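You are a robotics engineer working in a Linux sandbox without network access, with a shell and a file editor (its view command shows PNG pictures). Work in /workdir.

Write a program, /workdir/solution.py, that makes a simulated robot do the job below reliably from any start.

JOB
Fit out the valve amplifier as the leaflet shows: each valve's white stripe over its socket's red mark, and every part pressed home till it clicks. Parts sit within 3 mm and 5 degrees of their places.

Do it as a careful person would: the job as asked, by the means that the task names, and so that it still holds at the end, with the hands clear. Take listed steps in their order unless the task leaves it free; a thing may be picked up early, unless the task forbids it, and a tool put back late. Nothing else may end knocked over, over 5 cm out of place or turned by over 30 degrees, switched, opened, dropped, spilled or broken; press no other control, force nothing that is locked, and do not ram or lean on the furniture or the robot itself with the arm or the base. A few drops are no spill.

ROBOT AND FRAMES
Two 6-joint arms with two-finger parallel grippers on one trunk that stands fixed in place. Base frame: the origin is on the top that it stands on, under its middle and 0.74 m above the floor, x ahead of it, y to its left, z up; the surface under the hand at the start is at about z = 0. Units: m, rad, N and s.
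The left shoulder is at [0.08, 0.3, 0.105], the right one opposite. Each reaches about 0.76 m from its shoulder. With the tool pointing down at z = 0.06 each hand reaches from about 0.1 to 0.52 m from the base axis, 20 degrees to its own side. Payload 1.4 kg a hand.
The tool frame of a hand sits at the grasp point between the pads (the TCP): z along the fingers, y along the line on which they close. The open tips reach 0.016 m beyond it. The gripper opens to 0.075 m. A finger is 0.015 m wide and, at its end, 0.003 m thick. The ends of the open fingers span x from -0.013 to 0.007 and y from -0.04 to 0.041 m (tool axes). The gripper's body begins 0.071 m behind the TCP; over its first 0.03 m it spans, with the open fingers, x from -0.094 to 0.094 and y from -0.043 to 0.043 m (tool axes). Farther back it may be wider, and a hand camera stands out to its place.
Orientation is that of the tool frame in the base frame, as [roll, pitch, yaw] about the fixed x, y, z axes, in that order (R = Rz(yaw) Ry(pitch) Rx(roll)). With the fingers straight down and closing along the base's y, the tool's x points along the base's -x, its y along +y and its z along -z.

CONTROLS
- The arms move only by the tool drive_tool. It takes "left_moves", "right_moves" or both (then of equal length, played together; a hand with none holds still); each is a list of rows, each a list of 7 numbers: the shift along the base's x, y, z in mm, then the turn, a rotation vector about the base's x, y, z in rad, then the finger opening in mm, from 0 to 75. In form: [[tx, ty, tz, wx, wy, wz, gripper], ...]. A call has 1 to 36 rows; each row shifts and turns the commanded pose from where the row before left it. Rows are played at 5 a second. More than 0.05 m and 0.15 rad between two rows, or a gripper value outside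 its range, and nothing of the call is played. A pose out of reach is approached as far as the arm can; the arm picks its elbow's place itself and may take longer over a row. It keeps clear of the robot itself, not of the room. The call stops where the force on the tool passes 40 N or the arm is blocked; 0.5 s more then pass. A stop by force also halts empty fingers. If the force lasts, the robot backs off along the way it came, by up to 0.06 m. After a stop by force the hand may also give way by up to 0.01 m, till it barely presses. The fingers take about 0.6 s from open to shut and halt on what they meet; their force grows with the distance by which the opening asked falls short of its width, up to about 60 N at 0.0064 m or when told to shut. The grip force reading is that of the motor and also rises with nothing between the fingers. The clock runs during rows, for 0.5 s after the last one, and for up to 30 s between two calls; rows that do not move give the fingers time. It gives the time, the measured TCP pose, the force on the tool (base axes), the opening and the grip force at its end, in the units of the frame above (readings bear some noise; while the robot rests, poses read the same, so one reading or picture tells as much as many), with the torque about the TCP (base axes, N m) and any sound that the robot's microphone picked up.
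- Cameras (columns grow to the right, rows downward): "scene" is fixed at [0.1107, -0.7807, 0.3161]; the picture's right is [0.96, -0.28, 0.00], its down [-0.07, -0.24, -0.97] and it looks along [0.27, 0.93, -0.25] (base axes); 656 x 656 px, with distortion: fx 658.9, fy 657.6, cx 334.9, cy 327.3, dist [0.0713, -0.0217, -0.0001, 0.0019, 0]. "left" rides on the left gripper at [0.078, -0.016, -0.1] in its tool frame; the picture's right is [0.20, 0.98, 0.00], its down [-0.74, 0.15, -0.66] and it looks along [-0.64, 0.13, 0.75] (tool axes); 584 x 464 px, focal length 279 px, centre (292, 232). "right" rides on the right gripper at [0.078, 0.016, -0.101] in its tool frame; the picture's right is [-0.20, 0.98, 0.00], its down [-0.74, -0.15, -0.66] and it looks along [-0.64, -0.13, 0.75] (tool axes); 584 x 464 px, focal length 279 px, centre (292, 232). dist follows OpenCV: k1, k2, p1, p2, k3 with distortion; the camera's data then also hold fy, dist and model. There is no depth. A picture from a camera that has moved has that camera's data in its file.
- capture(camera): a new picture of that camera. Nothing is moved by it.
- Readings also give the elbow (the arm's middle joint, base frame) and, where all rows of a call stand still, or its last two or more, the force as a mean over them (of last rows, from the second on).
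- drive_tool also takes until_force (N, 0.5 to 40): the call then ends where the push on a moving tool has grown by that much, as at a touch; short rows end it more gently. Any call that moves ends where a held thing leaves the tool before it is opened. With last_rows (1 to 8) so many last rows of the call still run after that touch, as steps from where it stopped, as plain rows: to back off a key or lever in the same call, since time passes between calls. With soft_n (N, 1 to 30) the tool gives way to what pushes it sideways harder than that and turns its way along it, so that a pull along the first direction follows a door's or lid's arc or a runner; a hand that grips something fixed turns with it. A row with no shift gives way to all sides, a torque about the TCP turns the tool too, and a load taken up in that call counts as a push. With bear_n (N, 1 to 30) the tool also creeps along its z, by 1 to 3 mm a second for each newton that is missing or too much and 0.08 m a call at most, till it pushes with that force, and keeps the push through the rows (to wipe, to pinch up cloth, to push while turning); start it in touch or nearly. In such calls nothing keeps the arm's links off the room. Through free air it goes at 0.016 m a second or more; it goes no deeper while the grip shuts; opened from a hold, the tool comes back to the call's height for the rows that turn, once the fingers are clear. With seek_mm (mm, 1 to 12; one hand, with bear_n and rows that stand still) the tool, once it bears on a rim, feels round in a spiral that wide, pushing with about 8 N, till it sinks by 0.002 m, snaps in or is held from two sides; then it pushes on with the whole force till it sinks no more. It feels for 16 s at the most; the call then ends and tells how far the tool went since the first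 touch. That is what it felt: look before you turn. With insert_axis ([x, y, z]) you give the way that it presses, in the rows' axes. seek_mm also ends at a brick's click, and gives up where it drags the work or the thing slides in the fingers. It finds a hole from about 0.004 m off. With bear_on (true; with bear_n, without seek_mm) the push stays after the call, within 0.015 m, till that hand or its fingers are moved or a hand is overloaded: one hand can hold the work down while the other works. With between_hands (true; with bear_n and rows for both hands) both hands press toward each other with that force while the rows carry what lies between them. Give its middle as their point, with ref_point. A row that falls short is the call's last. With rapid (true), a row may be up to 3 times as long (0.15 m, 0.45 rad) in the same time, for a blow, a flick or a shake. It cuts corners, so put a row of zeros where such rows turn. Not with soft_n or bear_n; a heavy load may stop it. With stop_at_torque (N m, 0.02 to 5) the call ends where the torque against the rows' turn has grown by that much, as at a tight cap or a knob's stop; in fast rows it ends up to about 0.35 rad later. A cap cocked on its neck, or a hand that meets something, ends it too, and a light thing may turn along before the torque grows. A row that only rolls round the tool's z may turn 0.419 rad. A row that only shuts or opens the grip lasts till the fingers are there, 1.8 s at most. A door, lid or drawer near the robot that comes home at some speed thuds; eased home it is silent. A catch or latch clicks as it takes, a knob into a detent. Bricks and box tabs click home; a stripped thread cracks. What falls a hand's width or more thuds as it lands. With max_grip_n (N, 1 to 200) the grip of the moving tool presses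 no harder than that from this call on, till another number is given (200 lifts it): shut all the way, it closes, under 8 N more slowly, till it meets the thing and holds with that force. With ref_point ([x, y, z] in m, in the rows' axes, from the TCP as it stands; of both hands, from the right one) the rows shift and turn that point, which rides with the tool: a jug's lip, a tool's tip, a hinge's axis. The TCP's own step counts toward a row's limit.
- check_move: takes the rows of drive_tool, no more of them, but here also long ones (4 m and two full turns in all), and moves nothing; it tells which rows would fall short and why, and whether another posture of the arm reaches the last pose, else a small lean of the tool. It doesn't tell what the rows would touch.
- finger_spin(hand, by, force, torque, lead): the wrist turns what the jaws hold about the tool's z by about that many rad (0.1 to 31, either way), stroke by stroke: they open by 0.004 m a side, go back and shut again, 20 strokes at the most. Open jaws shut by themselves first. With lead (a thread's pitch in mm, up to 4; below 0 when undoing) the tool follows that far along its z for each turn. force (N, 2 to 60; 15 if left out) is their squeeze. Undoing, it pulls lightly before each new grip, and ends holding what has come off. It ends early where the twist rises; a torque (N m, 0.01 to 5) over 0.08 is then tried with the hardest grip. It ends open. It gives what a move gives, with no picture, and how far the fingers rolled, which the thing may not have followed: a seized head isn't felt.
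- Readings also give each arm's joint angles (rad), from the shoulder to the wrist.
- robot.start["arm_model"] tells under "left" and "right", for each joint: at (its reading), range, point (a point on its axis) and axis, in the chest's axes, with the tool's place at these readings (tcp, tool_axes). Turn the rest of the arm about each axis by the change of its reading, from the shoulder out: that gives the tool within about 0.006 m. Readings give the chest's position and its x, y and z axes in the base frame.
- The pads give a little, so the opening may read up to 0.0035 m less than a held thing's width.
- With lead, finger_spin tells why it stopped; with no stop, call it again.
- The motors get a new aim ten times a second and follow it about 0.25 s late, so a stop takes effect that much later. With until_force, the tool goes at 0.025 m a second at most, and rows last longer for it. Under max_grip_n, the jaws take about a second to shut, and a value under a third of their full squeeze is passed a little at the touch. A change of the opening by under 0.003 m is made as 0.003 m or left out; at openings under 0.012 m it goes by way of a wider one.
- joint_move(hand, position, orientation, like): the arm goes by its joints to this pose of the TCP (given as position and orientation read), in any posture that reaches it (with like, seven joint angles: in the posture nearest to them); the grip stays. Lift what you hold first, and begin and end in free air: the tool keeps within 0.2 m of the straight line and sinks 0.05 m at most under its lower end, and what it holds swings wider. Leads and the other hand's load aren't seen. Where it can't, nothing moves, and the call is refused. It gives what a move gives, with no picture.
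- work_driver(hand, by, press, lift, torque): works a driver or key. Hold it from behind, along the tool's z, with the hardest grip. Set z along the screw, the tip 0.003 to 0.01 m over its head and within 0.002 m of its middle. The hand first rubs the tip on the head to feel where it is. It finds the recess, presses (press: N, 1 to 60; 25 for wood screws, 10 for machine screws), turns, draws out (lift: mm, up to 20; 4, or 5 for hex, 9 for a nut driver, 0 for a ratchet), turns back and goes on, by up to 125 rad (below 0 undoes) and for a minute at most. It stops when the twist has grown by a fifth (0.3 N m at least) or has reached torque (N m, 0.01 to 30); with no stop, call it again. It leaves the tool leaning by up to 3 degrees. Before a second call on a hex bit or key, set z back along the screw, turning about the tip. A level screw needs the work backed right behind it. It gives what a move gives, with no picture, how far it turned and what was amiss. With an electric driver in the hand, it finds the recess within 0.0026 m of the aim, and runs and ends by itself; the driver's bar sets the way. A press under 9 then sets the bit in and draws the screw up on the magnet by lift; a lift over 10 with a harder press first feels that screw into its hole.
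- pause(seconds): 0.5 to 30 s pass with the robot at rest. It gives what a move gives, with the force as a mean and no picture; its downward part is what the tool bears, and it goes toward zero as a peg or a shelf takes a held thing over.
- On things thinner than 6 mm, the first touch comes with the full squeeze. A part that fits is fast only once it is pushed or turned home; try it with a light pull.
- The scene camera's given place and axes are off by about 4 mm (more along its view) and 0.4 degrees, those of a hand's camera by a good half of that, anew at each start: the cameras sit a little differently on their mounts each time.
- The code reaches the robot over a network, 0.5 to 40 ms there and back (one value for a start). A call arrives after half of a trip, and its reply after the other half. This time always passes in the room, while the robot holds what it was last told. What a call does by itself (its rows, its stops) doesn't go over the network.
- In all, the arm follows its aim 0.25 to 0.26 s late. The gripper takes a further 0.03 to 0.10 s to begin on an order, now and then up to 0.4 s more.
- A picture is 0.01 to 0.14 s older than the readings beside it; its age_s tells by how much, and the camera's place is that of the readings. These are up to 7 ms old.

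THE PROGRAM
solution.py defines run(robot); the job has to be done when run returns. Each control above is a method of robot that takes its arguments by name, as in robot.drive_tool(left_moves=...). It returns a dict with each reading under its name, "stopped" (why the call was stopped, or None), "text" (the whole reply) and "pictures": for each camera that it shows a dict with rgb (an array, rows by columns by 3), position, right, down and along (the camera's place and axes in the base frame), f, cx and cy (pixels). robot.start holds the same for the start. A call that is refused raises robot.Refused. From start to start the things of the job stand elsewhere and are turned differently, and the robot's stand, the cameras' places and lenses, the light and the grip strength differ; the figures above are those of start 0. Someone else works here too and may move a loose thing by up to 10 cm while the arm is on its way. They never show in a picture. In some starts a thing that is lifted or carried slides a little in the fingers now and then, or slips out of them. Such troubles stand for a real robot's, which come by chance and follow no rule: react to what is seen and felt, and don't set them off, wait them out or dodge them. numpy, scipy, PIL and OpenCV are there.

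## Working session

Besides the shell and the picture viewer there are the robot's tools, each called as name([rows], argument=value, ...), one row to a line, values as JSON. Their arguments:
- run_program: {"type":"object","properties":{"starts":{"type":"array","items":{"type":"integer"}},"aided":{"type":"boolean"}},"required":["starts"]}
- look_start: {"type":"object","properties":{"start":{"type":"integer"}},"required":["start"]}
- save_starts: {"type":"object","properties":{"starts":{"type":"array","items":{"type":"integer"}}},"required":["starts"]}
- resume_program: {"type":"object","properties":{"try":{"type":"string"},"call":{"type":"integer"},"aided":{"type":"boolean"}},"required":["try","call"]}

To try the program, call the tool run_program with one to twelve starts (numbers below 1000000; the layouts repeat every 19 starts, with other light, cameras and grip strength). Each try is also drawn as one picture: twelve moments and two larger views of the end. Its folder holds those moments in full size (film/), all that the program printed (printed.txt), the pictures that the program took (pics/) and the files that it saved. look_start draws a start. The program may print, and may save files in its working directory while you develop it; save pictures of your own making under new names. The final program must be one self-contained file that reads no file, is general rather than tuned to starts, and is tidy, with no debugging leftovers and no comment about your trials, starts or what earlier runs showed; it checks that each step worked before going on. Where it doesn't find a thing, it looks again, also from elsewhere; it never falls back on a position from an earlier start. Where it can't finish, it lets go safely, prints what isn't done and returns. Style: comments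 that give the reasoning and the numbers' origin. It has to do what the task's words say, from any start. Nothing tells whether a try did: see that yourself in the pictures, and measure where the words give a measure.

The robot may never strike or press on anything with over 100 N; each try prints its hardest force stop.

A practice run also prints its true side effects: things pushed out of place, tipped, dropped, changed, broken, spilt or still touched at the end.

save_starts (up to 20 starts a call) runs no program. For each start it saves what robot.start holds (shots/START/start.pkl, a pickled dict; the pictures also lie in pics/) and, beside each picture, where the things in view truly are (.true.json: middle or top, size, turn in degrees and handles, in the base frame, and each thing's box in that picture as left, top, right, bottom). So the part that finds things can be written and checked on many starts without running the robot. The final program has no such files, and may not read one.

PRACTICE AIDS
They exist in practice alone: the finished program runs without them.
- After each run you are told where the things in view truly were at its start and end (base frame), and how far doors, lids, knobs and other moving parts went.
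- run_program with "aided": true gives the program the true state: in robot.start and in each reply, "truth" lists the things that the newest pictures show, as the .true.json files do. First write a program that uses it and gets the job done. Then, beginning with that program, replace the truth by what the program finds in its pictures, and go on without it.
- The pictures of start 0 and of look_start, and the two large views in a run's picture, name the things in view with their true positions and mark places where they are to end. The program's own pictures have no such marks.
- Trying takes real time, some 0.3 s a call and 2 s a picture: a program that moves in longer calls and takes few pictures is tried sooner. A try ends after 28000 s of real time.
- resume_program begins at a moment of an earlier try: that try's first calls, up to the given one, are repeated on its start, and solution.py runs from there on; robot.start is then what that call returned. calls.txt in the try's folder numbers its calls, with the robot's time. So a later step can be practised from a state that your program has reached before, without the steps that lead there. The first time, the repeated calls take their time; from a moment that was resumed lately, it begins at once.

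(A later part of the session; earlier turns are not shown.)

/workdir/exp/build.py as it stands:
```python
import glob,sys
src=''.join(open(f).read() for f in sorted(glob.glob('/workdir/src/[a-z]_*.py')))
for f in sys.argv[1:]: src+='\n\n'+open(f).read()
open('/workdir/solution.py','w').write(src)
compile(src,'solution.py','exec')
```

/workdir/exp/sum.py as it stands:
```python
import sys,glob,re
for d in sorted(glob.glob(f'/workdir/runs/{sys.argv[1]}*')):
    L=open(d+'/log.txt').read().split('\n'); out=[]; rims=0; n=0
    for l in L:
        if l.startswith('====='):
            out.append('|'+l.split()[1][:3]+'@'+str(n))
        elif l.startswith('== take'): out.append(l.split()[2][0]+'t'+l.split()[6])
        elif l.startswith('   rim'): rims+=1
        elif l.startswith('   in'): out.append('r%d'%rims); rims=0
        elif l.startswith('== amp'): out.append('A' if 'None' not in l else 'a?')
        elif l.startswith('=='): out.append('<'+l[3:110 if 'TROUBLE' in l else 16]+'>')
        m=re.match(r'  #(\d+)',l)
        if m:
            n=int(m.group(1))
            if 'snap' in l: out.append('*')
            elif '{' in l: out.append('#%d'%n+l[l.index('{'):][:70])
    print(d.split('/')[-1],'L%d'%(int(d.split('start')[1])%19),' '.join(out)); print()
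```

run_program(starts=[254,255], aided=true)

```text
start 254: the program ran to its end; ended at 654 s after 291 calls; force stops 0; side effects: none; picture: runs/055_start254/film.png
truly, at the start (base frame, m): valve amplifier middle [0.32, 0.173, 0.048], turned -102.0 degrees; large valve middle [0.467, 0.398, 0.059], turned -90.0 degrees; large valve middle [0.397, 0.398, 0.059], turned -90.0 degrees; small valve middle [0.327, 0.398, 0.044], turned -90.0 degrees; shield can middle [0.325, -0.145, 0.047], turned -90.0 degrees; valve guard middle [0.48, -0.145, 0.062], turned -90.0 degrees; valve guard middle [0.4, -0.145, 0.062], turned -90.0 degrees; volume knob middle [0.129, -0.158, 0.01], turned 112.0 degrees; balance knob middle [0.252, 0.399, 0.014], turned -90.0 degrees; teal t-shirt middle [0.369, -0.432, 0.05], its own corners (two of the hem, then the upper outer ends) [[0.326, -0.53, 0.006], [0.345, -0.498, 0.005], [0.409, -0.528, 0.035], [0.394, -0.528, 0.008]], the middle of its top edge [0.391, -0.373, 0.083], 12% lying open; washing basket middle [0.375, -0.428, 0.035], turned 180.0 degrees; guard tray middle [0.37, -0.145, 0.007], turned -90.0 degrees; valve tray middle [0.362, 0.398, 0.01], turned -90.0 degrees
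truly, at the end (base frame, m): valve amplifier middle [0.32, 0.173, 0.048], turned -102.0 degrees; large valve middle [0.301, 0.108, 0.102], turned -102.0 degrees; large valve middle [0.331, 0.241, 0.102], turned -102.0 degrees; small valve middle [0.317, 0.175, 0.087], turned -102.0 degrees; shield can middle [0.316, 0.174, 0.089], turned -143.0 degrees; valve guard middle [0.302, 0.108, 0.104], turned -23.0 degrees; valve guard middle [0.331, 0.241, 0.104], turned -14.0 degrees; volume knob middle [0.258, 0.15, 0.059], turned -81.0 degrees; balance knob middle [0.273, 0.221, 0.059], turned 128.0 degrees; teal t-shirt middle [0.369, -0.432, 0.05], its own corners (two of the hem, then the upper outer ends) [[0.326, -0.53, 0.006], [0.345, -0.498, 0.005], [0.409, -0.528, 0.035], [0.394, -0.528, 0.008]], the middle of its top edge [0.391, -0.373, 0.083], 12% lying open; washing basket middle [0.375, -0.428, 0.035], turned 180.0 degrees; valve tray middle [0.362, 0.398, 0.01], turned -90.0 degrees; guard tray middle [0.37, -0.145, 0.007], turned -90.0 degrees
All parts have clicked home.

start 255: the program ran to its end; ended at 782 s after 349 calls; force stops 0; side effects: none; picture: runs/055_start255/film.png
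truly, at the start (base frame, m): valve amplifier middle [0.317, 0.012, 0.048], turned -164.0 degrees; large valve middle [0.461, 0.268, 0.059], turned -83.0 degrees; large valve middle [0.391, 0.259, 0.059], turned -83.0 degrees; small valve middle [0.322, 0.251, 0.044], turned -83.0 degrees; shield can middle [0.31, -0.261, 0.047], turned -83.0 degrees; valve guard middle [0.464, -0.243, 0.062], turned -83.0 degrees; valve guard middle [0.385, -0.253, 0.062], turned -83.0 degrees; volume knob middle [0.226, -0.357, 0.01], turned 5.0 degrees; balance knob middle [0.247, 0.242, 0.014], turned -83.0 degrees; guard tray middle [0.355, -0.256, 0.007], turned -83.0 degrees; valve tray middle [0.356, 0.255, 0.01], turned -83.0 degrees; teal t-shirt middle [0.369, -0.532, 0.05], its own corners (two of the hem, then the upper outer ends) [[0.326, -0.63, 0.006], [0.345, -0.598, 0.005], [0.409, -0.628, 0.035], [0.394, -0.628, 0.008]], the middle of its top edge [0.391, -0.473, 0.083], 12% lying open; washing basket middle [0.375, -0.528, 0.035], turned 180.0 degrees; amplifier leaflet middle [0.629, 0.035, 0.133], turned -90.0 degrees
truly, at the end (base frame, m): valve amplifier middle [0.316, 0.012, 0.048], turned -164.0 degrees; large valve middle [0.25, -0.003, 0.102], turned -164.0 degrees; large valve middle [0.38, 0.035, 0.102], turned -164.0 degrees; small valve middle [0.316, 0.016, 0.087], turned -164.0 degrees; shield can middle [0.315, 0.016, 0.089], turned 23.0 degrees; valve guard middle [0.25, -0.003, 0.104], turned -5.0 degrees; valve guard middle [0.381, 0.035, 0.104], turned -34.0 degrees; volume knob middle [0.266, 0.056, 0.059], turned -98.0 degrees; balance knob middle [0.336, 0.076, 0.059], turned -17.0 degrees; teal t-shirt middle [0.369, -0.532, 0.05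], its own corners (two of the hem, then the upper outer ends) [[0.326, -0.63, 0.006], [0.345, -0.598, 0.005], [0.409, -0.628, 0.035], [0.394, -0.628, 0.008]], the middle of its top edge [0.391, -0.473, 0.083], 12% lying open; washing basket middle [0.375, -0.528, 0.035], turned 180.0 degrees; valve tray middle [0.356, 0.255, 0.01], turned -83.0 degrees; guard tray middle [0.355, -0.256, 0.007], turned -83.0 degrees
All parts have clicked home.
```

```bash
cd /workdir; python3 exp/sum.py 055 | cut -c1-900; grep -A6 "== forced" runs/055_start254/log.txt | cut -c1-160 | head -30
```

```text
055_start254 L7 A <trays tray ['> <trays washing> |fir@35 lt30 <forced> r0 * |sec@68 lt30 r1 * |sma@99 lt30 <forced> r0 * |shi@131 lt35 <forced> r0 * |fir@160 lt50 r0 * |sec@193 rt45 <forced> r0 * |bal@229 lt-15 <forced> r0 * |vol@260 lt-15 <forced> r0 * <cpu 197 346>

055_start255 L8 A <trays tray ['> <trays washing> |fir@42 lt30 <forced> r0 * |sec@77 lt30 r0 * |sma@114 lt55 <forced> r0 * |shi@145 rt40 <forced> r0 * |fir@181 rt40 r3 * |sec@223 rt45 <forced> r0 * |bal@255 lt-10 <forced> * r0 |vol@285 <relay spots 1> rt30 lt-15 <forced> r0 * <cpu 235 376>

== forced
  #59 r 21 [ 262.1 -388.   264.3] F [1.3 0.  0.8] w0.0 
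  #60 l 6 [333.7 240.8 128.1] F [0.7 0.1 4.6] w34.5 
  #61 l 5 [332.9 239.9 123.3] F [0.7 0.1 8. ] w34.5 
   in [-0.2 -1.4  5.5] y-0.0 l0.4 depth 8.5
  #62 l 5 [331.  239.9 120.5] F [ 0.1  0.6 14.6] w34.5 
  #63 l 5 [330.3 239.7 116.7] F [ 0.6 -0.1 19.1] w34.5 
--
== forced
  #123 r 19 [ 261.1 -387.2  262.6] F [ 0.9 -0.8  2.1] w0.0 
  #124 l 5 [320.2 172.3 115.1] F [0.4 0.1 8.3] w24.6 
   in [ 1.  -1.   6.1] y-0.2 l0.9 depth 7.9
  #125 l 5 [318.9 172.4 113.4] F [ 0.6 -0.4 15.8] w24.6 
  #126 l 5 [317.6 173.4 109.2] F [ 0.6 -0.3 19.2] w24.6 
  #127 l 5 [316.  174.  103.2] F [-1.4 -0.1 21.4] w24.6 {'heard': 'snap'}
--
== forced
  #152 r 24 [ 260. -388.  265.] F [ 1.1 -0.7  2.6] w0.0 
  #153 l 6 [318.5 175.3 116.9] F [ 0.8 -1.2  0.9] w35.9 
  #154 l 5 [317.7 176.3 108.8] F [ 0.9 -0.9  5.7] w35.9 
   in [-1.9 -2.6 -0.4] y49.6 l1.4 depth 16.4
  #155 l 5 [316.8 176.2 107.8] F [ 0.5 -0.2 15.2] w35.9 
  #156 l 5 [315.9 176.  106.2] F [-0.  -0.3 18.4] w35.9 {'heard': 'snap'}
--
== forced
  #222 l 10 [255.8 405.6 269.5] F [-0.5 -0.3 -1.5] w0.0 
  #223 r 5 [308.4  98.  126.4] F [-0.2 -0.  10.7] w48.3 
   in [ 5.1  0.6 -1.1] y170.4 l0.8 depth 17.1
  #224 r 5 [308.3  96.7 124.6] F [-1.  -1.2 15. ] w48.3 
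  #225 r 5 [308.4  96.7 120.9] F [-0.7  0.  19.4] w48.3 {'heard': 'snap'}
```

```bash
cd /workdir && cat src/a_geometry.py src/b_edges.py
```

```text
"""Fits out the valve amplifier in the leaflet's order: valves, shield can, guards, knobs.

The arms' readings are too far off to set a pin into its hole, so everything is measured with the
hand cameras, and each picture also calibrates the arm that took it. After a survey of the table,
each part is taken by the arm that suits it best (a valve is first turned on its stand, and another
part handed over by way of the table, where need be). It is brought over its seat while the other
hand's camera watches from the side, set in by feel, and pressed till its click is heard. Whenever
a check fails, the hands are emptied, the table is surveyed anew and the open steps are taken up
again. A knob that has slipped out of the fingers and fallen over is first stood up.
"""

import math
import re
from contextlib import suppress

import cv2
import numpy as np
from scipy.spatial.transform import Rotation

MM = 0.001
DEG = math.pi / 180
UP = np.array([0.0, 0.0, 1.0])


# ---------------------------------------------------------------- geometry
# A pose is a 4 x 4 matrix that takes a thing's own coordinates to its parent's.

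def pose(position=(0, 0, 0), turn=None):
    out = np.eye(4)
    out[:3, 3] = position
    if turn is not None:
        out[:3, :3] = turn
    return out


def inverse(a):
    return pose(-a[:3, :3].T @ a[:3, 3], a[:3, :3].T)


def apply(a, points):
    return np.asarray(points) @ a[:3, :3].T + a[:3, 3]


def turn_by(vector):
    return cv2.Rodrigues(np.array(vector, float))[0]


def turn_vector(turn):
    return Rotation.from_matrix(turn).as_rotvec()


def about_z(angle):
    return turn_by([0, 0, angle])


def upright(x, y, z=0.0, yaw=0.0):
    return pose([x, y, z], about_z(yaw))


def raised(a, by):
    return pose(by * UP) @ a


def yaw_of(a):
    return math.atan2(a[1, 0] - a[0, 1], a[0, 0] + a[1, 1])


def wrap(angle):
    return (angle + math.pi) % (2 * math.pi) - math.pi


def length(v):
    return np.linalg.norm(v, axis=-1)


def unit(v):
    return v / np.maximum(length(v), 1e-12)[..., None]


def nudge(step):
    """The pose that shifts by step[:3] and turns by the rotation vector step[3:]."""
    return pose(step[:3], turn_by(step[3:]))


def step_between(a, b):
    """The step, in a's own axes, for which a @ nudge(step) is b."""
    d = inverse(a) @ b
    return np.r_[d[:3, 3], turn_vector(d[:3, :3])]


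class Solid:
    """An upright cylinder (one half width) or box (two) standing on the origin of its pose."""

    def __init__(self, place, half, height):
        self.place, self.half, self.height = place, np.atleast_1d(half), height

    def moved(self, by):
        return Solid(by @ self.place, self.half, self.height)

    def middle(self):
        return apply(self.place, self.height / 2 * UP)

    def size(self):
        """How far it reaches from its middle."""
        return math.hypot(*self.half, self.height / 2)

    def distance(self, points):
        p = (points - self.place[:3, 3]) @ self.place[:3, :3]
        rise = np.abs(p[..., 2] - self.height / 2) - self.height / 2
        if len(self.half) == 1:
            over = np.stack([np.hypot(p[..., 0], p[..., 1]) - self.half[0], rise], -1)
        else:
            over = np.concatenate([np.abs(p[..., :2]) - self.half, rise[..., None]], -1)
        return length(np.maximum(over, 0)) + np.minimum(over.max(-1), 0)

    def hides(self, eye, points):
        """Which points lie behind the solid. One on its near surface does not."""
        back = inverse(self.place)
        start = apply(back, eye)
        ray = apply(back, points) - start
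        ray = np.where(np.abs(ray) < 1e-9, 1e-9, ray)
        spans = [(-start[2] / ray[:, 2], (self.height - start[2]) / ray[:, 2])]
        if len(self.half) == 1:
            a, b = (ray[:, :2] ** 2).sum(1), ray[:, :2] @ start[:2]
            root = np.sqrt(np.maximum(b * b - a * (start[:2] @ start[:2] - self.half[0] ** 2), 0))
            spans.append(((-b - root) / a, (-b + root) / a))
        else:
            spans += [((-self.half[i] - start[i]) / ray[:, i], (self.half[i] - start[i]) / ray[:, i])
                      for i in (0, 1)]
        enter = np.maximum(np.max([np.minimum(*s) for s in spans], 0), 0)
        leave = np.minimum(np.min([np.maximum(*s) for s in spans], 0), 1)
        return (leave - enter) * length(ray) > 1.5 * MM


class Balls:
    """Something of an awkward shape, such as an arm, filled with balls."""

    def __init__(self, centres, radii):
        self.centres, self.radii = centres, radii

    def moved(self, by):
        return Balls(apply(by, self.centres), self.radii)

    def hides(self, eye, points):
        ray, ahead = points - eye, self.centres - eye
        reach = length(ray)
        along = np.clip(ahead @ (ray / reach[:, None]).T, 0, reach)
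        aside = (ahead ** 2).sum(1)[:, None] - 2 * along * (ahead @ (ray / reach[:, None]).T) + along ** 2
        return (aside < self.radii[:, None] ** 2).any(0)


def cylinder(x, y, radius, low, high):
    """In millimetres, as are the other shapes of the things."""
    return Solid(upright(x * MM, y * MM, low * MM), radius * MM, (high - low) * MM)


def box(x, y, half_x, half_y, low, high):
    return Solid(upright(x * MM, y * MM, low * MM), [half_x * MM, half_y * MM], (high - low) * MM)


def hidden(solids, eye, points):
    out = np.zeros(len(points), bool)
    for solid in solids:
        out |= solid.hides(eye, points)
    return out


# ---------------------------------------------------------------- fitting shapes to pictures
# The arms' readings are some millimetres and degrees off, but a hand's camera is rigid with its
# fingers. So whatever has to be exact is measured from that camera, by laying the known outline
# of a thing over the edges in the picture.

# What the inner side of an edge has more of than the outer side, as weights on red, green, blue.
ANY = np.zeros(3)
LIGHT = np.array([1, 1, 1]) / 3
DARK = -LIGHT
RED = np.array([1, -0.7, -0.3])
BLUE = np.array([-0.8, -0.2, 1])
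YELLOW = np.array([0.6, 0.4, -1])
TEAL = np.array([-1, 0.5, 0.5])
BRASS = np.array([0.6, 0.1, -1.2])


class Outline:
    """Points on the edges of a thing as seen from an eye, in the thing's own frame.

    Each has the normal of the plane through the eye and the edge, pointing to the outer side,
    the colour of the inner side and a weight. Shapes are given in millimetres.
    """

    def __init__(self, eye):
        self.eye, self.rows = np.asarray(eye) / MM, []

    def add(self, points, normals, colour, weight):
        n = len(points)
        self.rows.append(np.c_[points * MM, unit(normals), np.tile(colour, (n, 1)), np.full(n, weight)])

    def curve(self, points, tangents, outward, colour, weight):
        normals = np.cross(tangents, points - self.eye)
        self.add(points, normals * np.sign((normals * outward).sum(-1))[:, None], colour, weight)

    def line(self, a, b, outward, colour=ANY, weight=1.0, pitch=3.0):
        a, b = np.array(a, float), np.array(b, float)
        n = max(2, int(length(b - a) / pitch))
        self.curve(a + np.outer((np.arange(n) + 0.5) / n, b - a), b - a, outward, colour, weight)

    def ring(self, centre, radius, colour=ANY, weight=1.0, half=None, pitch=2.0):
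        """A level circle; half is "near" or "far" for a rim whose other half is another edge."""
        n = max(10, int(2 * math.pi * radius / pitch))
        angle = 2 * math.pi * (np.arange(n) + 0.5) / n
        out = np.c_[np.cos(angle), np.sin(angle), np.zeros(n)]
        if half:
            facing = out @ (self.eye - centre) > radius
            out = out[facing == (half == "near")]
        self.curve(centre + radius * out, np.cross(UP, out), out, colour, weight)

    def bore(self, low, high, radius, colour):
        """The outline of what is seen through an upright tube about the origin, from above."""
        for z, other, half in ((low, high, "far"), (high, low, "near")):
            self.ring(np.array([0.0, 0.0, z]), radius, colour, half=half)
            rim = self.rows[-1][:, :3] / MM
            passes = self.eye + (rim - self.eye) * (other - self.eye[2]) / (z - self.eye[2])
            self.rows[-1] = self.rows[-1][length(passes[:, :2]) < radius]

    def flanks(self, centre, profile, colour=ANY, weight=1.0, pitch=2.0):
        """The two sides of a turned shape, whose profile is a list of (height, radius)."""
        eye = self.eye - [*centre, 0]
        for (z0, r0), (z1, r1) in zip(profile, profile[1:]):
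            n = max(1, int(math.hypot(z1 - z0, r1 - r0) / pitch))
            share = (np.arange(n) + 0.5) / n
            z, r, slope = z0 + share * (z1 - z0), r0 + share * (r1 - r0), (r1 - r0) / (z1 - z0)
            cosine = (r - slope * (z - eye[2])) / max(math.hypot(eye[0], eye[1]), 1e-6)
            seen = np.abs(cosine) < 1
            z, r = z[seen], r[seen]
            for side in (-1, 1):
                angle = math.atan2(eye[1], eye[0]) + side * np.arccos(cosine[seen])
                c, s = np.cos(angle), np.sin(angle)
                self.add(np.c_[centre[0] + r * c, centre[1] + r * s, z],
                         np.c_[c, s, np.full(len(z), -slope)], colour, weight)

    def table(self, solids=()):
        """Rows of point, normal, colour and weight, less those behind the solids."""
        rows = np.vstack(self.rows)
        return rows[~hidden(solids, self.eye * MM, rows[:, :3])]


class Picture:
    def __init__(self, data):
        self.rgb = data["rgb"].astype(np.float32)
        self.smooth = cv2.GaussianBlur(self.rgb, (0, 0), 0.7)
        self.height, self.width = self.rgb.shape[:2]
        self.focal = np.array([data["f"], data.get("fy", data["f"])])
        self.centre = np.array([data["cx"], data["cy"]]) - 0.5
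        self.bend = np.asarray(data.get("dist", [0, 0]))[:2]
        axes = Rotation.from_matrix(np.array([data["right"], data["down"], data["along"]]).T)
        self.read = pose(data["position"], axes.as_matrix())
        self.open = np.ones((self.height, self.width), np.uint8)

    def pixels(self, points):
        """Where points, given in the camera's frame, show; far outside for those behind it."""
        depth = points[..., 2:]
        flat = np.clip(points[..., :2] / np.maximum(depth, 1e-6), -1.5, 1.5)
        r2 = (flat ** 2).sum(-1, keepdims=True)
        flat = flat * (1 + self.bend[0] * r2 + self.bend[1] * r2 ** 2)
        return np.where(depth > 0.01, flat * self.focal + self.centre, -999.0)

    def shows(self, pixels, border=4):
        x, y = np.rint(pixels[..., 0]).astype(int), np.rint(pixels[..., 1]).astype(int)
        inside = (x >= border) & (y >= border) & (x < self.width - border) & (y < self.height - border)
        return inside & (self.open[np.clip(y, 0, self.height - 1), np.clip(x, 0, self.width - 1)] > 0)

    def sample(self, pixels, image=None):
        image = self.smooth if image is None else image
        count = pixels[..., 0].size
        grid = np.zeros((-(-count // 256) * 256 + 256, 2), np.float32)
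        grid[:count] = pixels.reshape(-1, 2)
        out = cv2.remap(image, grid.reshape(-1, 256, 2), None, cv2.INTER_LINEAR,
                        borderMode=cv2.BORDER_REPLICATE)
        return out.reshape(len(grid), -1)[:count].reshape(pixels.shape[:-1] + image.shape[2:])


class EdgeSearch:
    """The edges that a picture shows across an outline, within reach pixels of each of its points."""

    STEP = 0.5

    def __init__(self, picture, table, place, reach):
        pixels = picture.pixels(apply(place, table[:, :3]))
        seen = picture.shows(pixels)
        table, self.pixels = table[seen], pixels[seen]
        self.picture, self.points, self.weight = picture, table[:, :3], table[:, 9]
        self.normals = unit((table[:, 3:6] @ place[:3, :3].T)[:, :2])
        count = int(reach / self.STEP) + 3
        self.offsets = self.STEP * np.arange(-count, count + 1)
        across = self.pixels[:, None] + self.offsets[:, None] * self.normals[:, None]
        along = (self.normals[:, ::-1] * [0.8, -0.8])[:, None]
        colours = sum(picture.sample(across + k * along) for k in (-1, 0, 1)) / 3
        fall = colours[:, :-2] - colours[:, 2:]
        keyed = (fall * table[:, None, 6:9]).sum(-1)
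        free = ~table[:, 6:9].any(1)
        keyed[free] = length(fall[free]) / math.sqrt(3)
        self.offsets = self.offsets[1:-1]
        left, mid, right = keyed[:, :-2], keyed[:, 1:-1], keyed[:, 2:]
        peak = (mid > left) & (mid >= right) & picture.shows(across[:, 2:-2], 1)
        # Contrast counts against the brightness there, so that shade does not matter; it levels
        # off, so that one glaring edge does not outvote the right one.
        contrast = np.maximum(mid / (colours[:, 2:-2].mean(-1) + 40) - 0.012, 0) * peak
        strength = contrast ** 2 / (contrast ** 2 + 0.04 ** 2) * (1 + np.minimum(contrast, 0.3))
        exact = self.offsets[1:-1] + self.STEP * (right - left) / np.maximum(2 * (2 * mid - left - right), 1e-6)
        best = np.argsort(-strength, axis=1)[:, :2 + int(reach / 2)]
        self.strength = np.take_along_axis(strength, best, 1)
        self.found = np.take_along_axis(np.clip(exact, -99, 99), best, 1)

    def shift(self, place):
        return ((self.picture.pixels(apply(place, self.points)) - self.pixels) * self.normals).sum(1)

    def pull(self, shift, blur):
        """For each point, how far off its likeliest edges lie, and how far to trust that (0 to 1)."""
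        gap = self.found - shift[:, None]
        votes = self.strength * np.exp(-0.5 * (gap / blur) ** 2)
        total = votes.sum(1)
        return (votes * gap).sum(1) / np.maximum(total, 1e-9), total / (total + 0.15)

    def slopes(self, place):
        """How each point's shift grows with a nudge of the thing."""
        p = apply(place, self.points)
        flat = self.normals * self.picture.focal / p[:, 2:]
        push = np.c_[flat, -(flat * p[:, :2]).sum(1) / p[:, 2]] @ place[:3, :3]
        return np.c_[push, np.cross(self.points, push)]

    def score(self, shift, blur):
        votes = self.strength * np.exp(-0.5 * ((self.found - shift[..., None]) / blur) ** 2)
        return np.minimum(votes.max(-1), 1) @ self.weight


class Fit:
    """A thing's pose in a camera's frame and what the edges alone tell of a nudge of it.

    found is the weight of the outline that lies on edges, share its part of all that is in view.
    """

    def __init__(self, place, information=None, drive=None, found=0.0, expected=1.0):
        self.place, self.information, self.drive = place, information, drive
        self.found, self.expected, self.share, self.good = found, expected, found / expected, False

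    def holds(self, least):
        return self.share >= least and self.found >= 12


# The least share of a fit: for a thing that is known to be right there, where grey on grey leaves
# few edges; as a rule, since an outline laid on other things gets up to 0.35; and to be sure.
FAINT, PLAIN, SURE = 0.3, 0.4, 0.6

# The edges' errors are not independent, so each is counted as if it were this many pixels off.
EDGE_NOISE = 1.0


def fit_outline(picture, outline, start, spread, prior=None, blurs=(3.0, 1.5, 0.8, 0.6)):
    """Moves a thing from start till its outline lies on the picture's edges.

    outline(eye) gives the table of edges. The prior pose (start, if none) with its covariance
    holds what the picture leaves open.
    """
    place, prior = start, start if prior is None else prior
    stiffness = np.linalg.inv(spread)
    for blur in blurs:
        search = EdgeSearch(picture, outline(inverse(place)[:3, 3]), place, 2.5 * blur + 1)
        if len(search.points) < 8:
            return Fit(start)
        for _ in range(5):
            gap, trust = search.pull(search.shift(place), blur)
            slopes = search.slopes(place)
            weight = search.weight * trust / max(EDGE_NOISE, blur) ** 2
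            information, drive = slopes.T @ (weight[:, None] * slopes), slopes.T @ (weight * gap)
            step = np.linalg.solve(information + stiffness, drive + stiffness @ step_between(place, prior))
            place = place @ nudge(step)
    return Fit(place, information, drive - information @ step,
               search.score(search.shift(place), 0.8), search.weight.sum())


def search_outline(picture, outline, start, spread, tries=3):
    """Like fit_outline, for a start that may be farther off than the edges are apart.

    Poses are drawn from the prior, scored against the edges, and the best few are fitted.
    """
    table = outline(inverse(start)[:3, 3])
    table = table[::1 + len(table) // 250]
    probe = EdgeSearch(picture, table, start, 1)
    if len(probe.points) < 8:
        return Fit(start)
    root = np.linalg.cholesky(spread)
    reach = float(np.clip(2.5 * np.median(length(probe.slopes(start) @ root)), 4, 30))
    search = EdgeSearch(picture, table, start, reach)
    slopes = search.slopes(start) @ root
    draws = np.random.default_rng(0).normal(size=(1500, 6))
    draws[0] = 0
    shifts = draws @ slopes.T
    scores = search.score(shifts, max(1.2, reach / 12)) / search.weight.sum() - 0.002 * (draws ** 2).sum(1)
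    fits = []
    for _ in range(tries):
        best = int(np.argmax(scores))
        fits.append(fit_outline(picture, outline, start @ nudge(root @ draws[best]), spread, start,
                                (2.0, 1.2, 0.8, 0.6)))
        scores[np.abs(shifts - shifts[best]).mean(1) < max(1.5, reach / 10)] = -1
    return max(fits, key=lambda fit: fit.found * fit.share)


def spread_of(shift, turn, about=(0, 0, 0), axes=np.eye(3)):
    """The covariance of a nudge, from deviations in millimetres and degrees.

    Each is one number, or three for the given axes; the turns are about the given point.
    """
    carry = np.block([[axes, np.cross(np.eye(3), about) @ axes], [np.zeros((3, 3)), axes]])
    return carry @ np.diag(np.r_[np.ones(3) * shift * MM, np.ones(3) * turn * DEG] ** 2) @ carry.T
```

```bash
cd /workdir && cat src/b_maps.py src/c_hand.py; sed -n 1,95p src/d_things.py; cat src/e_belief.py src/f_chain.py
```

```text
class EdgeMaps:
    """How much more than by chance a picture has, within slack pixels, an edge of a given colour
    and direction. It scores an outline at many places at once."""

    WAYS = 16

    def __init__(self, picture, slack):
        self.picture, self.slack, self.maps = picture, slack, {}
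        bright = picture.smooth.mean(-1, keepdims=True) + 40
        self.slopes = [cv2.Sobel(picture.smooth, cv2.CV_32F, i, 1 - i) / (8 * bright) for i in (1, 0)]

    def of(self, colour):
        if colour not in self.maps:
            if any(colour):
                x, y = (slope @ np.float32(colour) for slope in self.slopes)
                contrast, angle, period = np.hypot(x, y), np.arctan2(-y, -x), 2 * math.pi
            else:
                xx, xy, yy = ((self.slopes[i] * self.slopes[k]).mean(-1) for i, k in ((0, 0), (0, 1), (1, 1)))
                contrast, angle, period = np.sqrt(xx + yy), np.arctan2(2 * xy, xx - yy) / 2, math.pi
            # On a plain table a faint edge tells as much as a strong one does amid clutter.
            usual = 0.006 + cv2.blur(contrast, (10 * self.slack + 1,) * 2)
            strength = self.picture.open * contrast ** 3 / (contrast ** 3 + usual ** 3)
            disc = cv2.getStructuringElement(cv2.MORPH_ELLIPSE, (2 * self.slack + 1,) * 2)
            layers = []
            for way in np.arange(self.WAYS) * 2 * math.pi / self.WAYS:
                aligned = np.abs((angle - way + period / 2) % period - period / 2) < 20 * DEG
                near = cv2.dilate(np.float32(strength * aligned), disc)
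                layers.append(np.int8(100 * (near - cv2.blur(near, (10 * self.slack + 1,) * 2))))
            self.maps[colour] = np.array(layers)
        return self.maps[colour]

    def at(self, points, normals, colour):
        """How much of such an edge there is at points of the camera's frame, and which of them show."""
        pixels = self.picture.pixels(points)
        shows = self.picture.shows(pixels)
        x, y = (np.rint(pixels[..., i] * shows).astype(int) for i in (0, 1))
        ways = np.rint(np.arctan2(normals[..., 1], normals[..., 0]) * self.WAYS / (2 * math.pi)).astype(int)
        return np.array([self.of(colour)[ways % self.WAYS, y, x] * shows / 100, shows])

    def score(self, table, place, shifts):
        """For each shift of the thing, in the camera's axes: the weight on edges, and that in view."""
        out = np.zeros((2, len(shifts)))
        for colour in set(map(tuple, table[:, 6:9])):
            rows = table[(table[:, 6:9] == colour).all(1)]
            points = np.float32(apply(place, rows[:, :3])) + np.float32(shifts)[:, None]
            out += self.at(points, rows[:, 3:6] @ place[:3, :3].T, colour) @ rows[:, 9]
        return out


# ---------------------------------------------------------------- the hand's shape
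# In tool axes and millimetres, from square-on pictures of the gripper. A finger is a wedge: its
# edge on the camera's side is straight, the other sweeps back to the body.
# Rows: z, least x, greatest x, thickness.
FINGER = np.array([[16, -5, 7, 3], [0, -21, 8, 7], [-20, -39, 9, 12], [-40, -62, 9, 20],
                   [-51, -94, 10, 27], [-66, -94, 10, 27]], float)
BODY = (-94, 8, 47, -92, -64)


def finger_corners(side, opening, slices=FINGER):
    inner = opening / MM / 2
    return MM * np.array([[x, side * (inner + out), z] for z, low, high, thick in slices
                          for x in (low, high) for out in (0, thick)])


def mask_own_hand(picture, camera_in_tool, opening, margin=5):
    """Marks the part of a hand camera's picture that the gripper itself fills."""
    low, high, half, back, front = BODY
    body = MM * np.array([[x, y, z] for x in (low, high) for y in (-half - 8, half + 8) for z in (back - 20, front)])
    pieces = [body] + [finger_corners(side, opening, FINGER[i:i + 2])
                       for side in (-1, 1) for i in range(len(FINGER) - 1)]
    filled = np.zeros_like(picture.open)
    for piece in pieces:
        pixels = picture.pixels(apply(inverse(camera_in_tool), piece))
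        cv2.fillConvexPoly(filled, cv2.convexHull(np.rint(pixels).astype(np.int32)), 1)
    picture.open = 1 - cv2.dilate(filled, cv2.getStructuringElement(cv2.MORPH_ELLIPSE, (2 * margin + 1,) * 2))


def finger_balls(opening):
    """Rows of centre and radius of balls that fill both fingers."""
    rows, z = [], FINGER[0, 0] - 2
    while z > FINGER[-1, 0]:
        low, high, thick = (np.interp(-z, -FINGER[:, 0], FINGER[:, i]) for i in (1, 2, 3))
        radius = max(thick / 2, 2.5)
        for x in np.linspace(low + 0.7 * radius, high - 0.7 * radius, 2 + int((high - low) / radius / 2.2)):
            rows += [[x, side * (opening / MM / 2 + thick / 2), z, radius] for side in (-1, 1)]
        z -= 1.4 * radius
    return MM * np.array(rows)


def palm_balls(camera):
    """The same for the gripper's body, its motor, and the camera on its stalk."""
    rows = [[x, y, -78, 16] for x in np.linspace(-82, -4, 5) for y in np.linspace(-35, 35, 4)]
    rows += [[-82, 0, -100, 16]] + [[-44, 0, z, 32] for z in (-110, -135, -160, -185)]
    eye = camera / MM + [7, 0, -6]
    rows += [[*eye, 18]] + [[*(eye + share * ([-14, 0, -120] - eye)), 8] for share in np.linspace(0.2, 1, 6)]
    return MM * np.array(rows)


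# ---------------------------------------------------------------- the things
# Sizes are in millimetres, measured by fitting these outlines to hand-camera pictures from many
# sides. A thing's origin is the middle of its foot; a valve's is the underside of its base.
# Its solids are what a hand keeps clear of, its screens what hides other things from a camera,
# and its cores what hides its own edges. A loose part stands at the height "stands": on a ring on
# a tray, or else on a tray (4 mm) or the table. Its outline scores up to "chance" on other things.

def level(z):
    return np.array([0.0, 0.0, z])


class Amplifier:
    """Its x runs from the balance to the volume shaft; the red marks face its -y."""

    name = "amplifier"
    DECK, SOCKET_TOP, TRANSFORMER_TOP = 46.0, 62.0, 94.0
    SOCKET_Y, SHAFT_X, SHAFT_Y, SHAFT_TOP = -4.0, 36.0, -56.0, 61.0
    # x, radius, thin holes (x, y), thick holes (x, y), the mark's middle and half length
    SOCKETS = [(-68.0, 20.9, (5.4, -5.54), (6.19, 6.06), -17.4, 2.5),
               (0.0, 15.86, (4.59, -4.7), (5.26, 5.16), -13.3, 1.5),
               (68.0, 20.9, (5.4, -5.54), (6.19, 6.06), -17.4, 2.5)]

    def __init__(self):
        deck = self.DECK
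        self.solids = [box(0, 0, 114, 82, 1, deck - 1), cylinder(0, 60, 13.3, deck, 87.2)]
        self.solids += [cylinder(x, self.SOCKET_Y, radius - 0.6, deck, self.SOCKET_TOP)
                        for x, radius, *_ in self.SOCKETS]
        self.solids += [box(side * 55, 60.2, 31.7, 18.9, deck, self.TRANSFORMER_TOP) for side in (-1, 1)]
        self.screens = self.cores = self.solids

    def draw(self, out):
        deck, top, eye, y = self.DECK, self.SOCKET_TOP, out.eye, self.SOCKET_Y
        for x, radius, thin, thick, mark, half in self.SOCKETS:
            out.ring(np.array([x, y, top]), radius - 0.42, LIGHT, half="far")
            out.ring(np.array([x, y, deck]), radius, LIGHT, half="near")
            out.flanks((x, y), [(deck, radius), (top - 1, radius)], LIGHT)
            for side in (-1, 1):
                out.ring(np.array([x + side * thin[0], y + thin[1], top]), 1.43, DARK, 0.6)
                out.ring(np.array([x + side * thick[0], y + thick[1], top]), 1.93, DARK, 0.6)
                out.line([x + side * 1.16, y + mark - half, top], [x + side * 1.16, y + mark + half, top],
                         [side, 0, 0], DARK, pitch=1.5)
        for side in (-1, 1):
            # The wooden cheeks, the shafts, and those top edges of a transformer that face away.
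            out.line([side * 103.16, -80, 45.37], [side * 103.16, 80, 45.37], [-side, 0, 0], RED)
            if side * eye[0] < 114.39:
                out.line([side * 114.39, -80, 45.37], [side * 114.39, 80, 45.37], [side, 0, 0], RED)
            out.ring(np.array([side * self.SHAFT_X, self.SHAFT_Y, self.SHAFT_TOP]), 2.13, ANY, 0.5)
            z = self.TRANSFORMER_TOP
            for edge, way in ((41.3, -1), (79.1, 1)):
                if way * (eye[1] - edge) < 0:
                    out.line([side * 27, edge, z], [side * 83, edge, z], [0, way, 0], DARK)
            for edge, way in ((23.3, -1), (86.8, 1)):
                if way * (side * eye[0] - edge) < 0:
                    out.line([side * edge, 46, z], [side * edge, 75, z], [side * way, 0, 0], DARK)
        out.line([-100, -82.89, deck], [100, -82.89, deck], [0, -1, 0], DARK)
        if eye[1] < 82.27:
            out.line([-100, 82.27, deck], [100, 82.27, deck], [0, 1, 0], DARK)
        # The blue capacitor and the two printed words.
        out.ring(np.array([0, 60, 87.2]), 13.57, BLUE, half="far")
        out.ring(np.array([0, 60, deck]), 13.57, BLUE, half="near")
        out.flanks((0, 60), [(deck, 13.57), (87.2, 13.57)], BLUE)
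        for left, right in ((-80.36, -54.0), (58.15, 83.79)):
            out.line([left, -68.0, deck], [right, -68.0, deck], [0, -1, 0], LIGHT)
            out.line([left, -63.6, deck], [right, -63.6, deck], [0, 1, 0], LIGHT)
            out.line([left, -67, deck], [left, -64.6, deck], [-1, 0, 0], LIGHT)
            out.line([right, -67, deck], [right, -64.6, deck], [1, 0, 0], LIGHT)


class Valve:
    """The white stripe is on the base's -y side."""

    PINS, stands, chance = 14.0, 19.0, 0.2

    def __init__(self, name, colour, radius, base, discs, disc_radius, glass, dome):
        self.name, self.colour, self.radius, self.base = name, colour, radius, base
        self.discs, self.disc_radius, self.glass, self.dome = discs, disc_radius, glass, dome
        self.height = dome[-1][0]
        self.widest = max(radius, max(r for _, r in glass))
        self.solids = [cylinder(0, 0, self.widest, 0, self.height), cylinder(0, 0, 10, -self.PINS, 0)]
        self.cores = [cylinder(0, 0, radius - 1, 0, base - 1), cylinder(0, 0, 6, *discs),
                      cylinder(0, 0, dome[0][1] - 2, dome[0][0] + 1, dome[0][0] + 4)]
        self.cores += [cylinder(0, 0, disc_radius - 0.5, z - 2, z - 0.2) for z in discs]
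        self.screens = self.cores

    def draw(self, out):
        radius, base = self.radius, self.base
        out.flanks((0, 0), [(0.5, radius), (base - 0.5, radius)], self.colour)
        out.ring(level(0), radius - 0.25, self.colour, half="near")
        out.ring(level(base), radius + 0.2, self.colour, half="far")
        for z in self.discs:
            out.ring(level(z), self.disc_radius, LIGHT, half="near")
        out.ring(level(self.dome[0][0]), self.dome[0][1], ANY, half="near")
        out.flanks((0, 0), self.dome)


# ---------------------------------------------------------------- what is believed
# One Kalman filter holds the errors of both arms and the poses of all things, so that every
# picture also calibrates the arm that took it.

class Unknown:
    """A pose, or six angles, that the belief estimates; a step of it has six numbers."""

    def __init__(self, value, first):
        self.value, self.span = value, slice(first, first + 6)

    def after(self, step):
        return self.value @ nudge(step) if self.value.ndim == 2 else self.value + step


class Belief:
    def __init__(self):
        self.unknowns, self.spread = [], np.zeros((0, 0))

    def add(self, value, spread):
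        unknown = Unknown(value, len(self.spread))
        self.unknowns.append(unknown)
        self.spread = np.pad(self.spread, (0, 6))
        self.reset(unknown, value, spread)
        return unknown

    def reset(self, unknown, value, spread):
        self.fade(unknown, 0.0, spread)
        unknown.value = value

    def fade(self, unknown, keep, spread):
        """Keeps only a share of what is known of the unknown; spread is that of knowing nothing."""
        keep = keep * np.ones(6)
        self.spread[unknown.span] *= keep[:, None]
        self.spread[:, unknown.span] *= keep
        self.loosen(unknown, (1 - np.outer(keep, keep)) * spread)

    def loosen(self, unknown, spread):
        self.spread[unknown.span, unknown.span] += spread

    def slopes(self, measure, unknowns):
        """How a nudge of the pose measure() grows with the steps of all unknowns."""
        middle, out = measure(), np.zeros((6, len(self.spread)))
        for unknown in unknowns:
            kept = unknown.value
            for i, step in enumerate(1e-5 * np.eye(6)):
                unknown.value = unknown.after(step)
                out[:, unknown.span.start + i] = step_between(middle, measure()) / 1e-5
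                unknown.value = kept
        return out

    def spread_in(self, measure, unknowns):
        slopes = self.slopes(measure, unknowns)
        return slopes @ self.spread @ slopes.T

    def learn(self, measure, unknowns, fit, noise):
        """Takes in a fit of the pose measure(); noise is the error that its edges have in common."""
        soften = np.linalg.inv(np.eye(6) + fit.information @ noise)
        information, drive = soften @ fit.information, soften @ fit.drive
        before = [unknown.value for unknown in self.unknowns]
        step = np.zeros(len(self.spread))
        for _ in range(2):
            slopes = self.slopes(measure, unknowns)
            gain = self.spread @ slopes.T @ np.linalg.inv(np.eye(6) + information @ slopes @ self.spread @ slopes.T)
            step = gain @ (drive + information @ (step_between(measure(), fit.place) + slopes @ step))
            for unknown, value in zip(self.unknowns, before):
                unknown.value = value
                unknown.value = unknown.after(step[unknown.span])
        self.spread = self.spread - gain @ information @ slopes @ self.spread
        self.spread = (self.spread + self.spread.T) / 2


def plausibility(fit, expected, spread):
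    """The log likelihood of a fit, but for a constant, if its pose is expected with this spread."""
    pull = fit.drive + fit.information @ step_between(expected, fit.place)
    widen = np.eye(6) + spread @ fit.information
    return (pull @ np.linalg.solve(widen, spread @ pull) - np.linalg.slogdet(widen)[1]) / 2


class Thing:
    """One thing of the job. Its pose is kept relative to what bears it: a hand, the amplifier, or
    (with no bearer) the table."""

    def __init__(self, belief, kind, place, spread):
        self.kind, self.bearer, self.own = kind, None, belief.add(place, spread)
        self.home = place

    def place(self):
        return self.own.value if self.bearer is None else self.bearer.place() @ self.own.value

    def unknowns(self):
        return [self.own] + (self.bearer.unknowns() if self.bearer else [])

    def solids(self):
        place = self.place()
        return [solid.moved(place) for solid in self.kind.solids]


# ---------------------------------------------------------------- an arm's joints

class Chain:
    """Kinematics from the robot's arm model. All methods take stacks of joint angles or poses."""

    def __init__(self, start, side):
        model = start["arm_model"][side]
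        chest = pose(start["chest position"], np.array(start["chest axes"]).T)
        self.real = [i for i, axis in enumerate(model["axis"]) if any(axis)]
        self.rest, self.range = (np.array(model[key])[self.real] for key in ("at", "range"))
        self.points = apply(chest, np.array(model["point"])[self.real])
        self.axes = unit(np.array(model["axis"])[self.real] @ chest[:3, :3].T)
        self.rest_tool = chest @ pose(model["tcp"], Rotation.from_matrix(np.array(model["tool_axes"]).T).as_matrix())
        self.cross = np.cross(np.eye(3), self.axes[:, None])

    def links(self, joints):
        """How each link has moved since the rest posture."""
        angle = (joints - self.rest)[..., None, None]
        out = np.zeros(joints.shape + (4, 4))
        out[..., :3, :3] = np.eye(3) + np.sin(angle) * self.cross + (1 - np.cos(angle)) * (self.cross @ self.cross)
        out[..., :3, 3] = self.points - (out[..., :3, :3] @ self.points[..., None])[..., 0]
        out[..., 3, 3] = 1
        for i in range(1, 6):
            out[..., i, :, :] = out[..., i - 1, :, :] @ out[..., i, :, :]
        return out

    def tool(self, joints):
        return self.links(joints)[..., 5, :, :] @ self.rest_tool

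    def pivots(self, links):
        return (links[..., :3, :3] @ self.points[..., None])[..., 0] + links[..., :3, 3]

    def slopes(self, links):
        """For each joint, how the TCP shifts and turns with it."""
        axes = (links[..., :3, :3] @ self.axes[..., None])[..., 0]
        tcp = (links[..., 5:, :, :] @ self.rest_tool)[..., :3, 3]
        return np.concatenate([np.cross(axes, tcp - self.pivots(links)), axes], -1)

    def slack(self, joints):
        """The least angle that is left to a joint's end. The robot can't steer the tool where the
        arm is straight or the wrist comes over the first joint, so the ways left to these
        count as angles too, at a lever of 0.2 m."""
        links = self.links(joints)
        foot, shoulder, elbow, wrist, _, palm = np.moveaxis(self.pivots(links), -2, 0)
        reserve = length(elbow - shoulder) + length(wrist - elbow) - length(wrist - shoulder)
        ahead = ((palm - foot)[..., :2] * unit((shoulder - foot)[..., :2])).sum(-1) - 0.06
        ends = np.minimum(joints - self.range[:, 0], self.range[:, 1] - joints).min(-1)
        return np.minimum(ends, np.minimum(reserve, ahead) / 0.2)

    def solve(self, goals, seeds=None):
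        """Joint angles for the tool poses, and whether each was met. The elbow stays up."""
        goals = np.reshape(goals, (-1, 4, 4))
        joints = np.tile(self.rest, (len(goals), 1))
        if seeds is None:
            out = goals[:, :2, 3] - self.points[0, :2]
            rest = self.rest_tool[:2, 3] - self.points[0, :2]
            joints[:, 0] += self.axes[0, 2] * wrap(np.arctan2(out[:, 1], out[:, 0]) - math.atan2(rest[1], rest[0]))
        else:
            joints[:] = seeds
        busy = np.arange(len(goals))
        for _ in range(25):
            links = self.links(joints[busy])
            tool = links[:, 5] @ self.rest_tool
            # A turn counts as the way that it makes at a lever of 0.2 m.
            miss = np.c_[goals[busy, :3, 3] - tool[:, :3, 3],
                         0.2 * turn_vector(goals[busy, :3, :3] @ tool[:, :3, :3].transpose(0, 2, 1))]
            slopes = self.slopes(links) * [1, 1, 1, 0.2, 0.2, 0.2]
            damped = slopes @ slopes.transpose(0, 2, 1) + 1e-5 * np.eye(6)
            step = np.linalg.solve(damped, slopes @ miss[..., None])[..., 0]
            step /= np.maximum(1, np.abs(step).max(1) / 0.5)[:, None]
            joints[busy] = np.clip(joints[busy] + step, self.range[:, 0] - 0.2, self.range[:, 1] + 0.2)
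            busy = busy[length(miss) > 0.02 * MM]
            if not len(busy):
                break
        met = np.ones(len(goals), bool)
        met[busy] = False
        return joints, met


def tool_turn(heading, tilt):
    """The tool's axes when it leans by tilt from straight down toward heading, jaws level.

    With a tilt above zero the hand's camera is on the low side.
    """
    angles = np.stack(np.broadcast_arrays(-np.asarray(tilt), heading), -1)
    return Rotation.from_euler("yz", angles).as_matrix() @ np.diag([-1.0, 1.0, -1.0])


def poses(positions, turns):
    positions = np.asarray(positions)
    out = np.zeros(np.broadcast_shapes(positions.shape[:-1], turns.shape[:-2]) + (4, 4))
    out[..., :3, :3], out[..., :3, 3], out[..., 3, 3] = turns, positions, 1
    return out
```

```bash
cd /workdir && python3 exp/build.py && awk 'length>120' solution.py | wc -l && wc -l solution.py && grep -n "open(\|truth\|pickle\|imwrite\|print(" solution.py; cp solution.py exp/final_v5.py; rm -rf src_v5; cp -r src src_v5; md5sum solution.py
```

```text
0
2455 solution.py
2444:            print(f"Looking again, since {trouble}.")
2453:    print("Not done: " + ", ".join(step.name for step in steps) if steps else "All parts have clicked home.")
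2455:        print("A fitted part was heard to pop loose again, so it may not be home.")
840335f48aee74c34a94ef20d1fbf69a  solution.py
```

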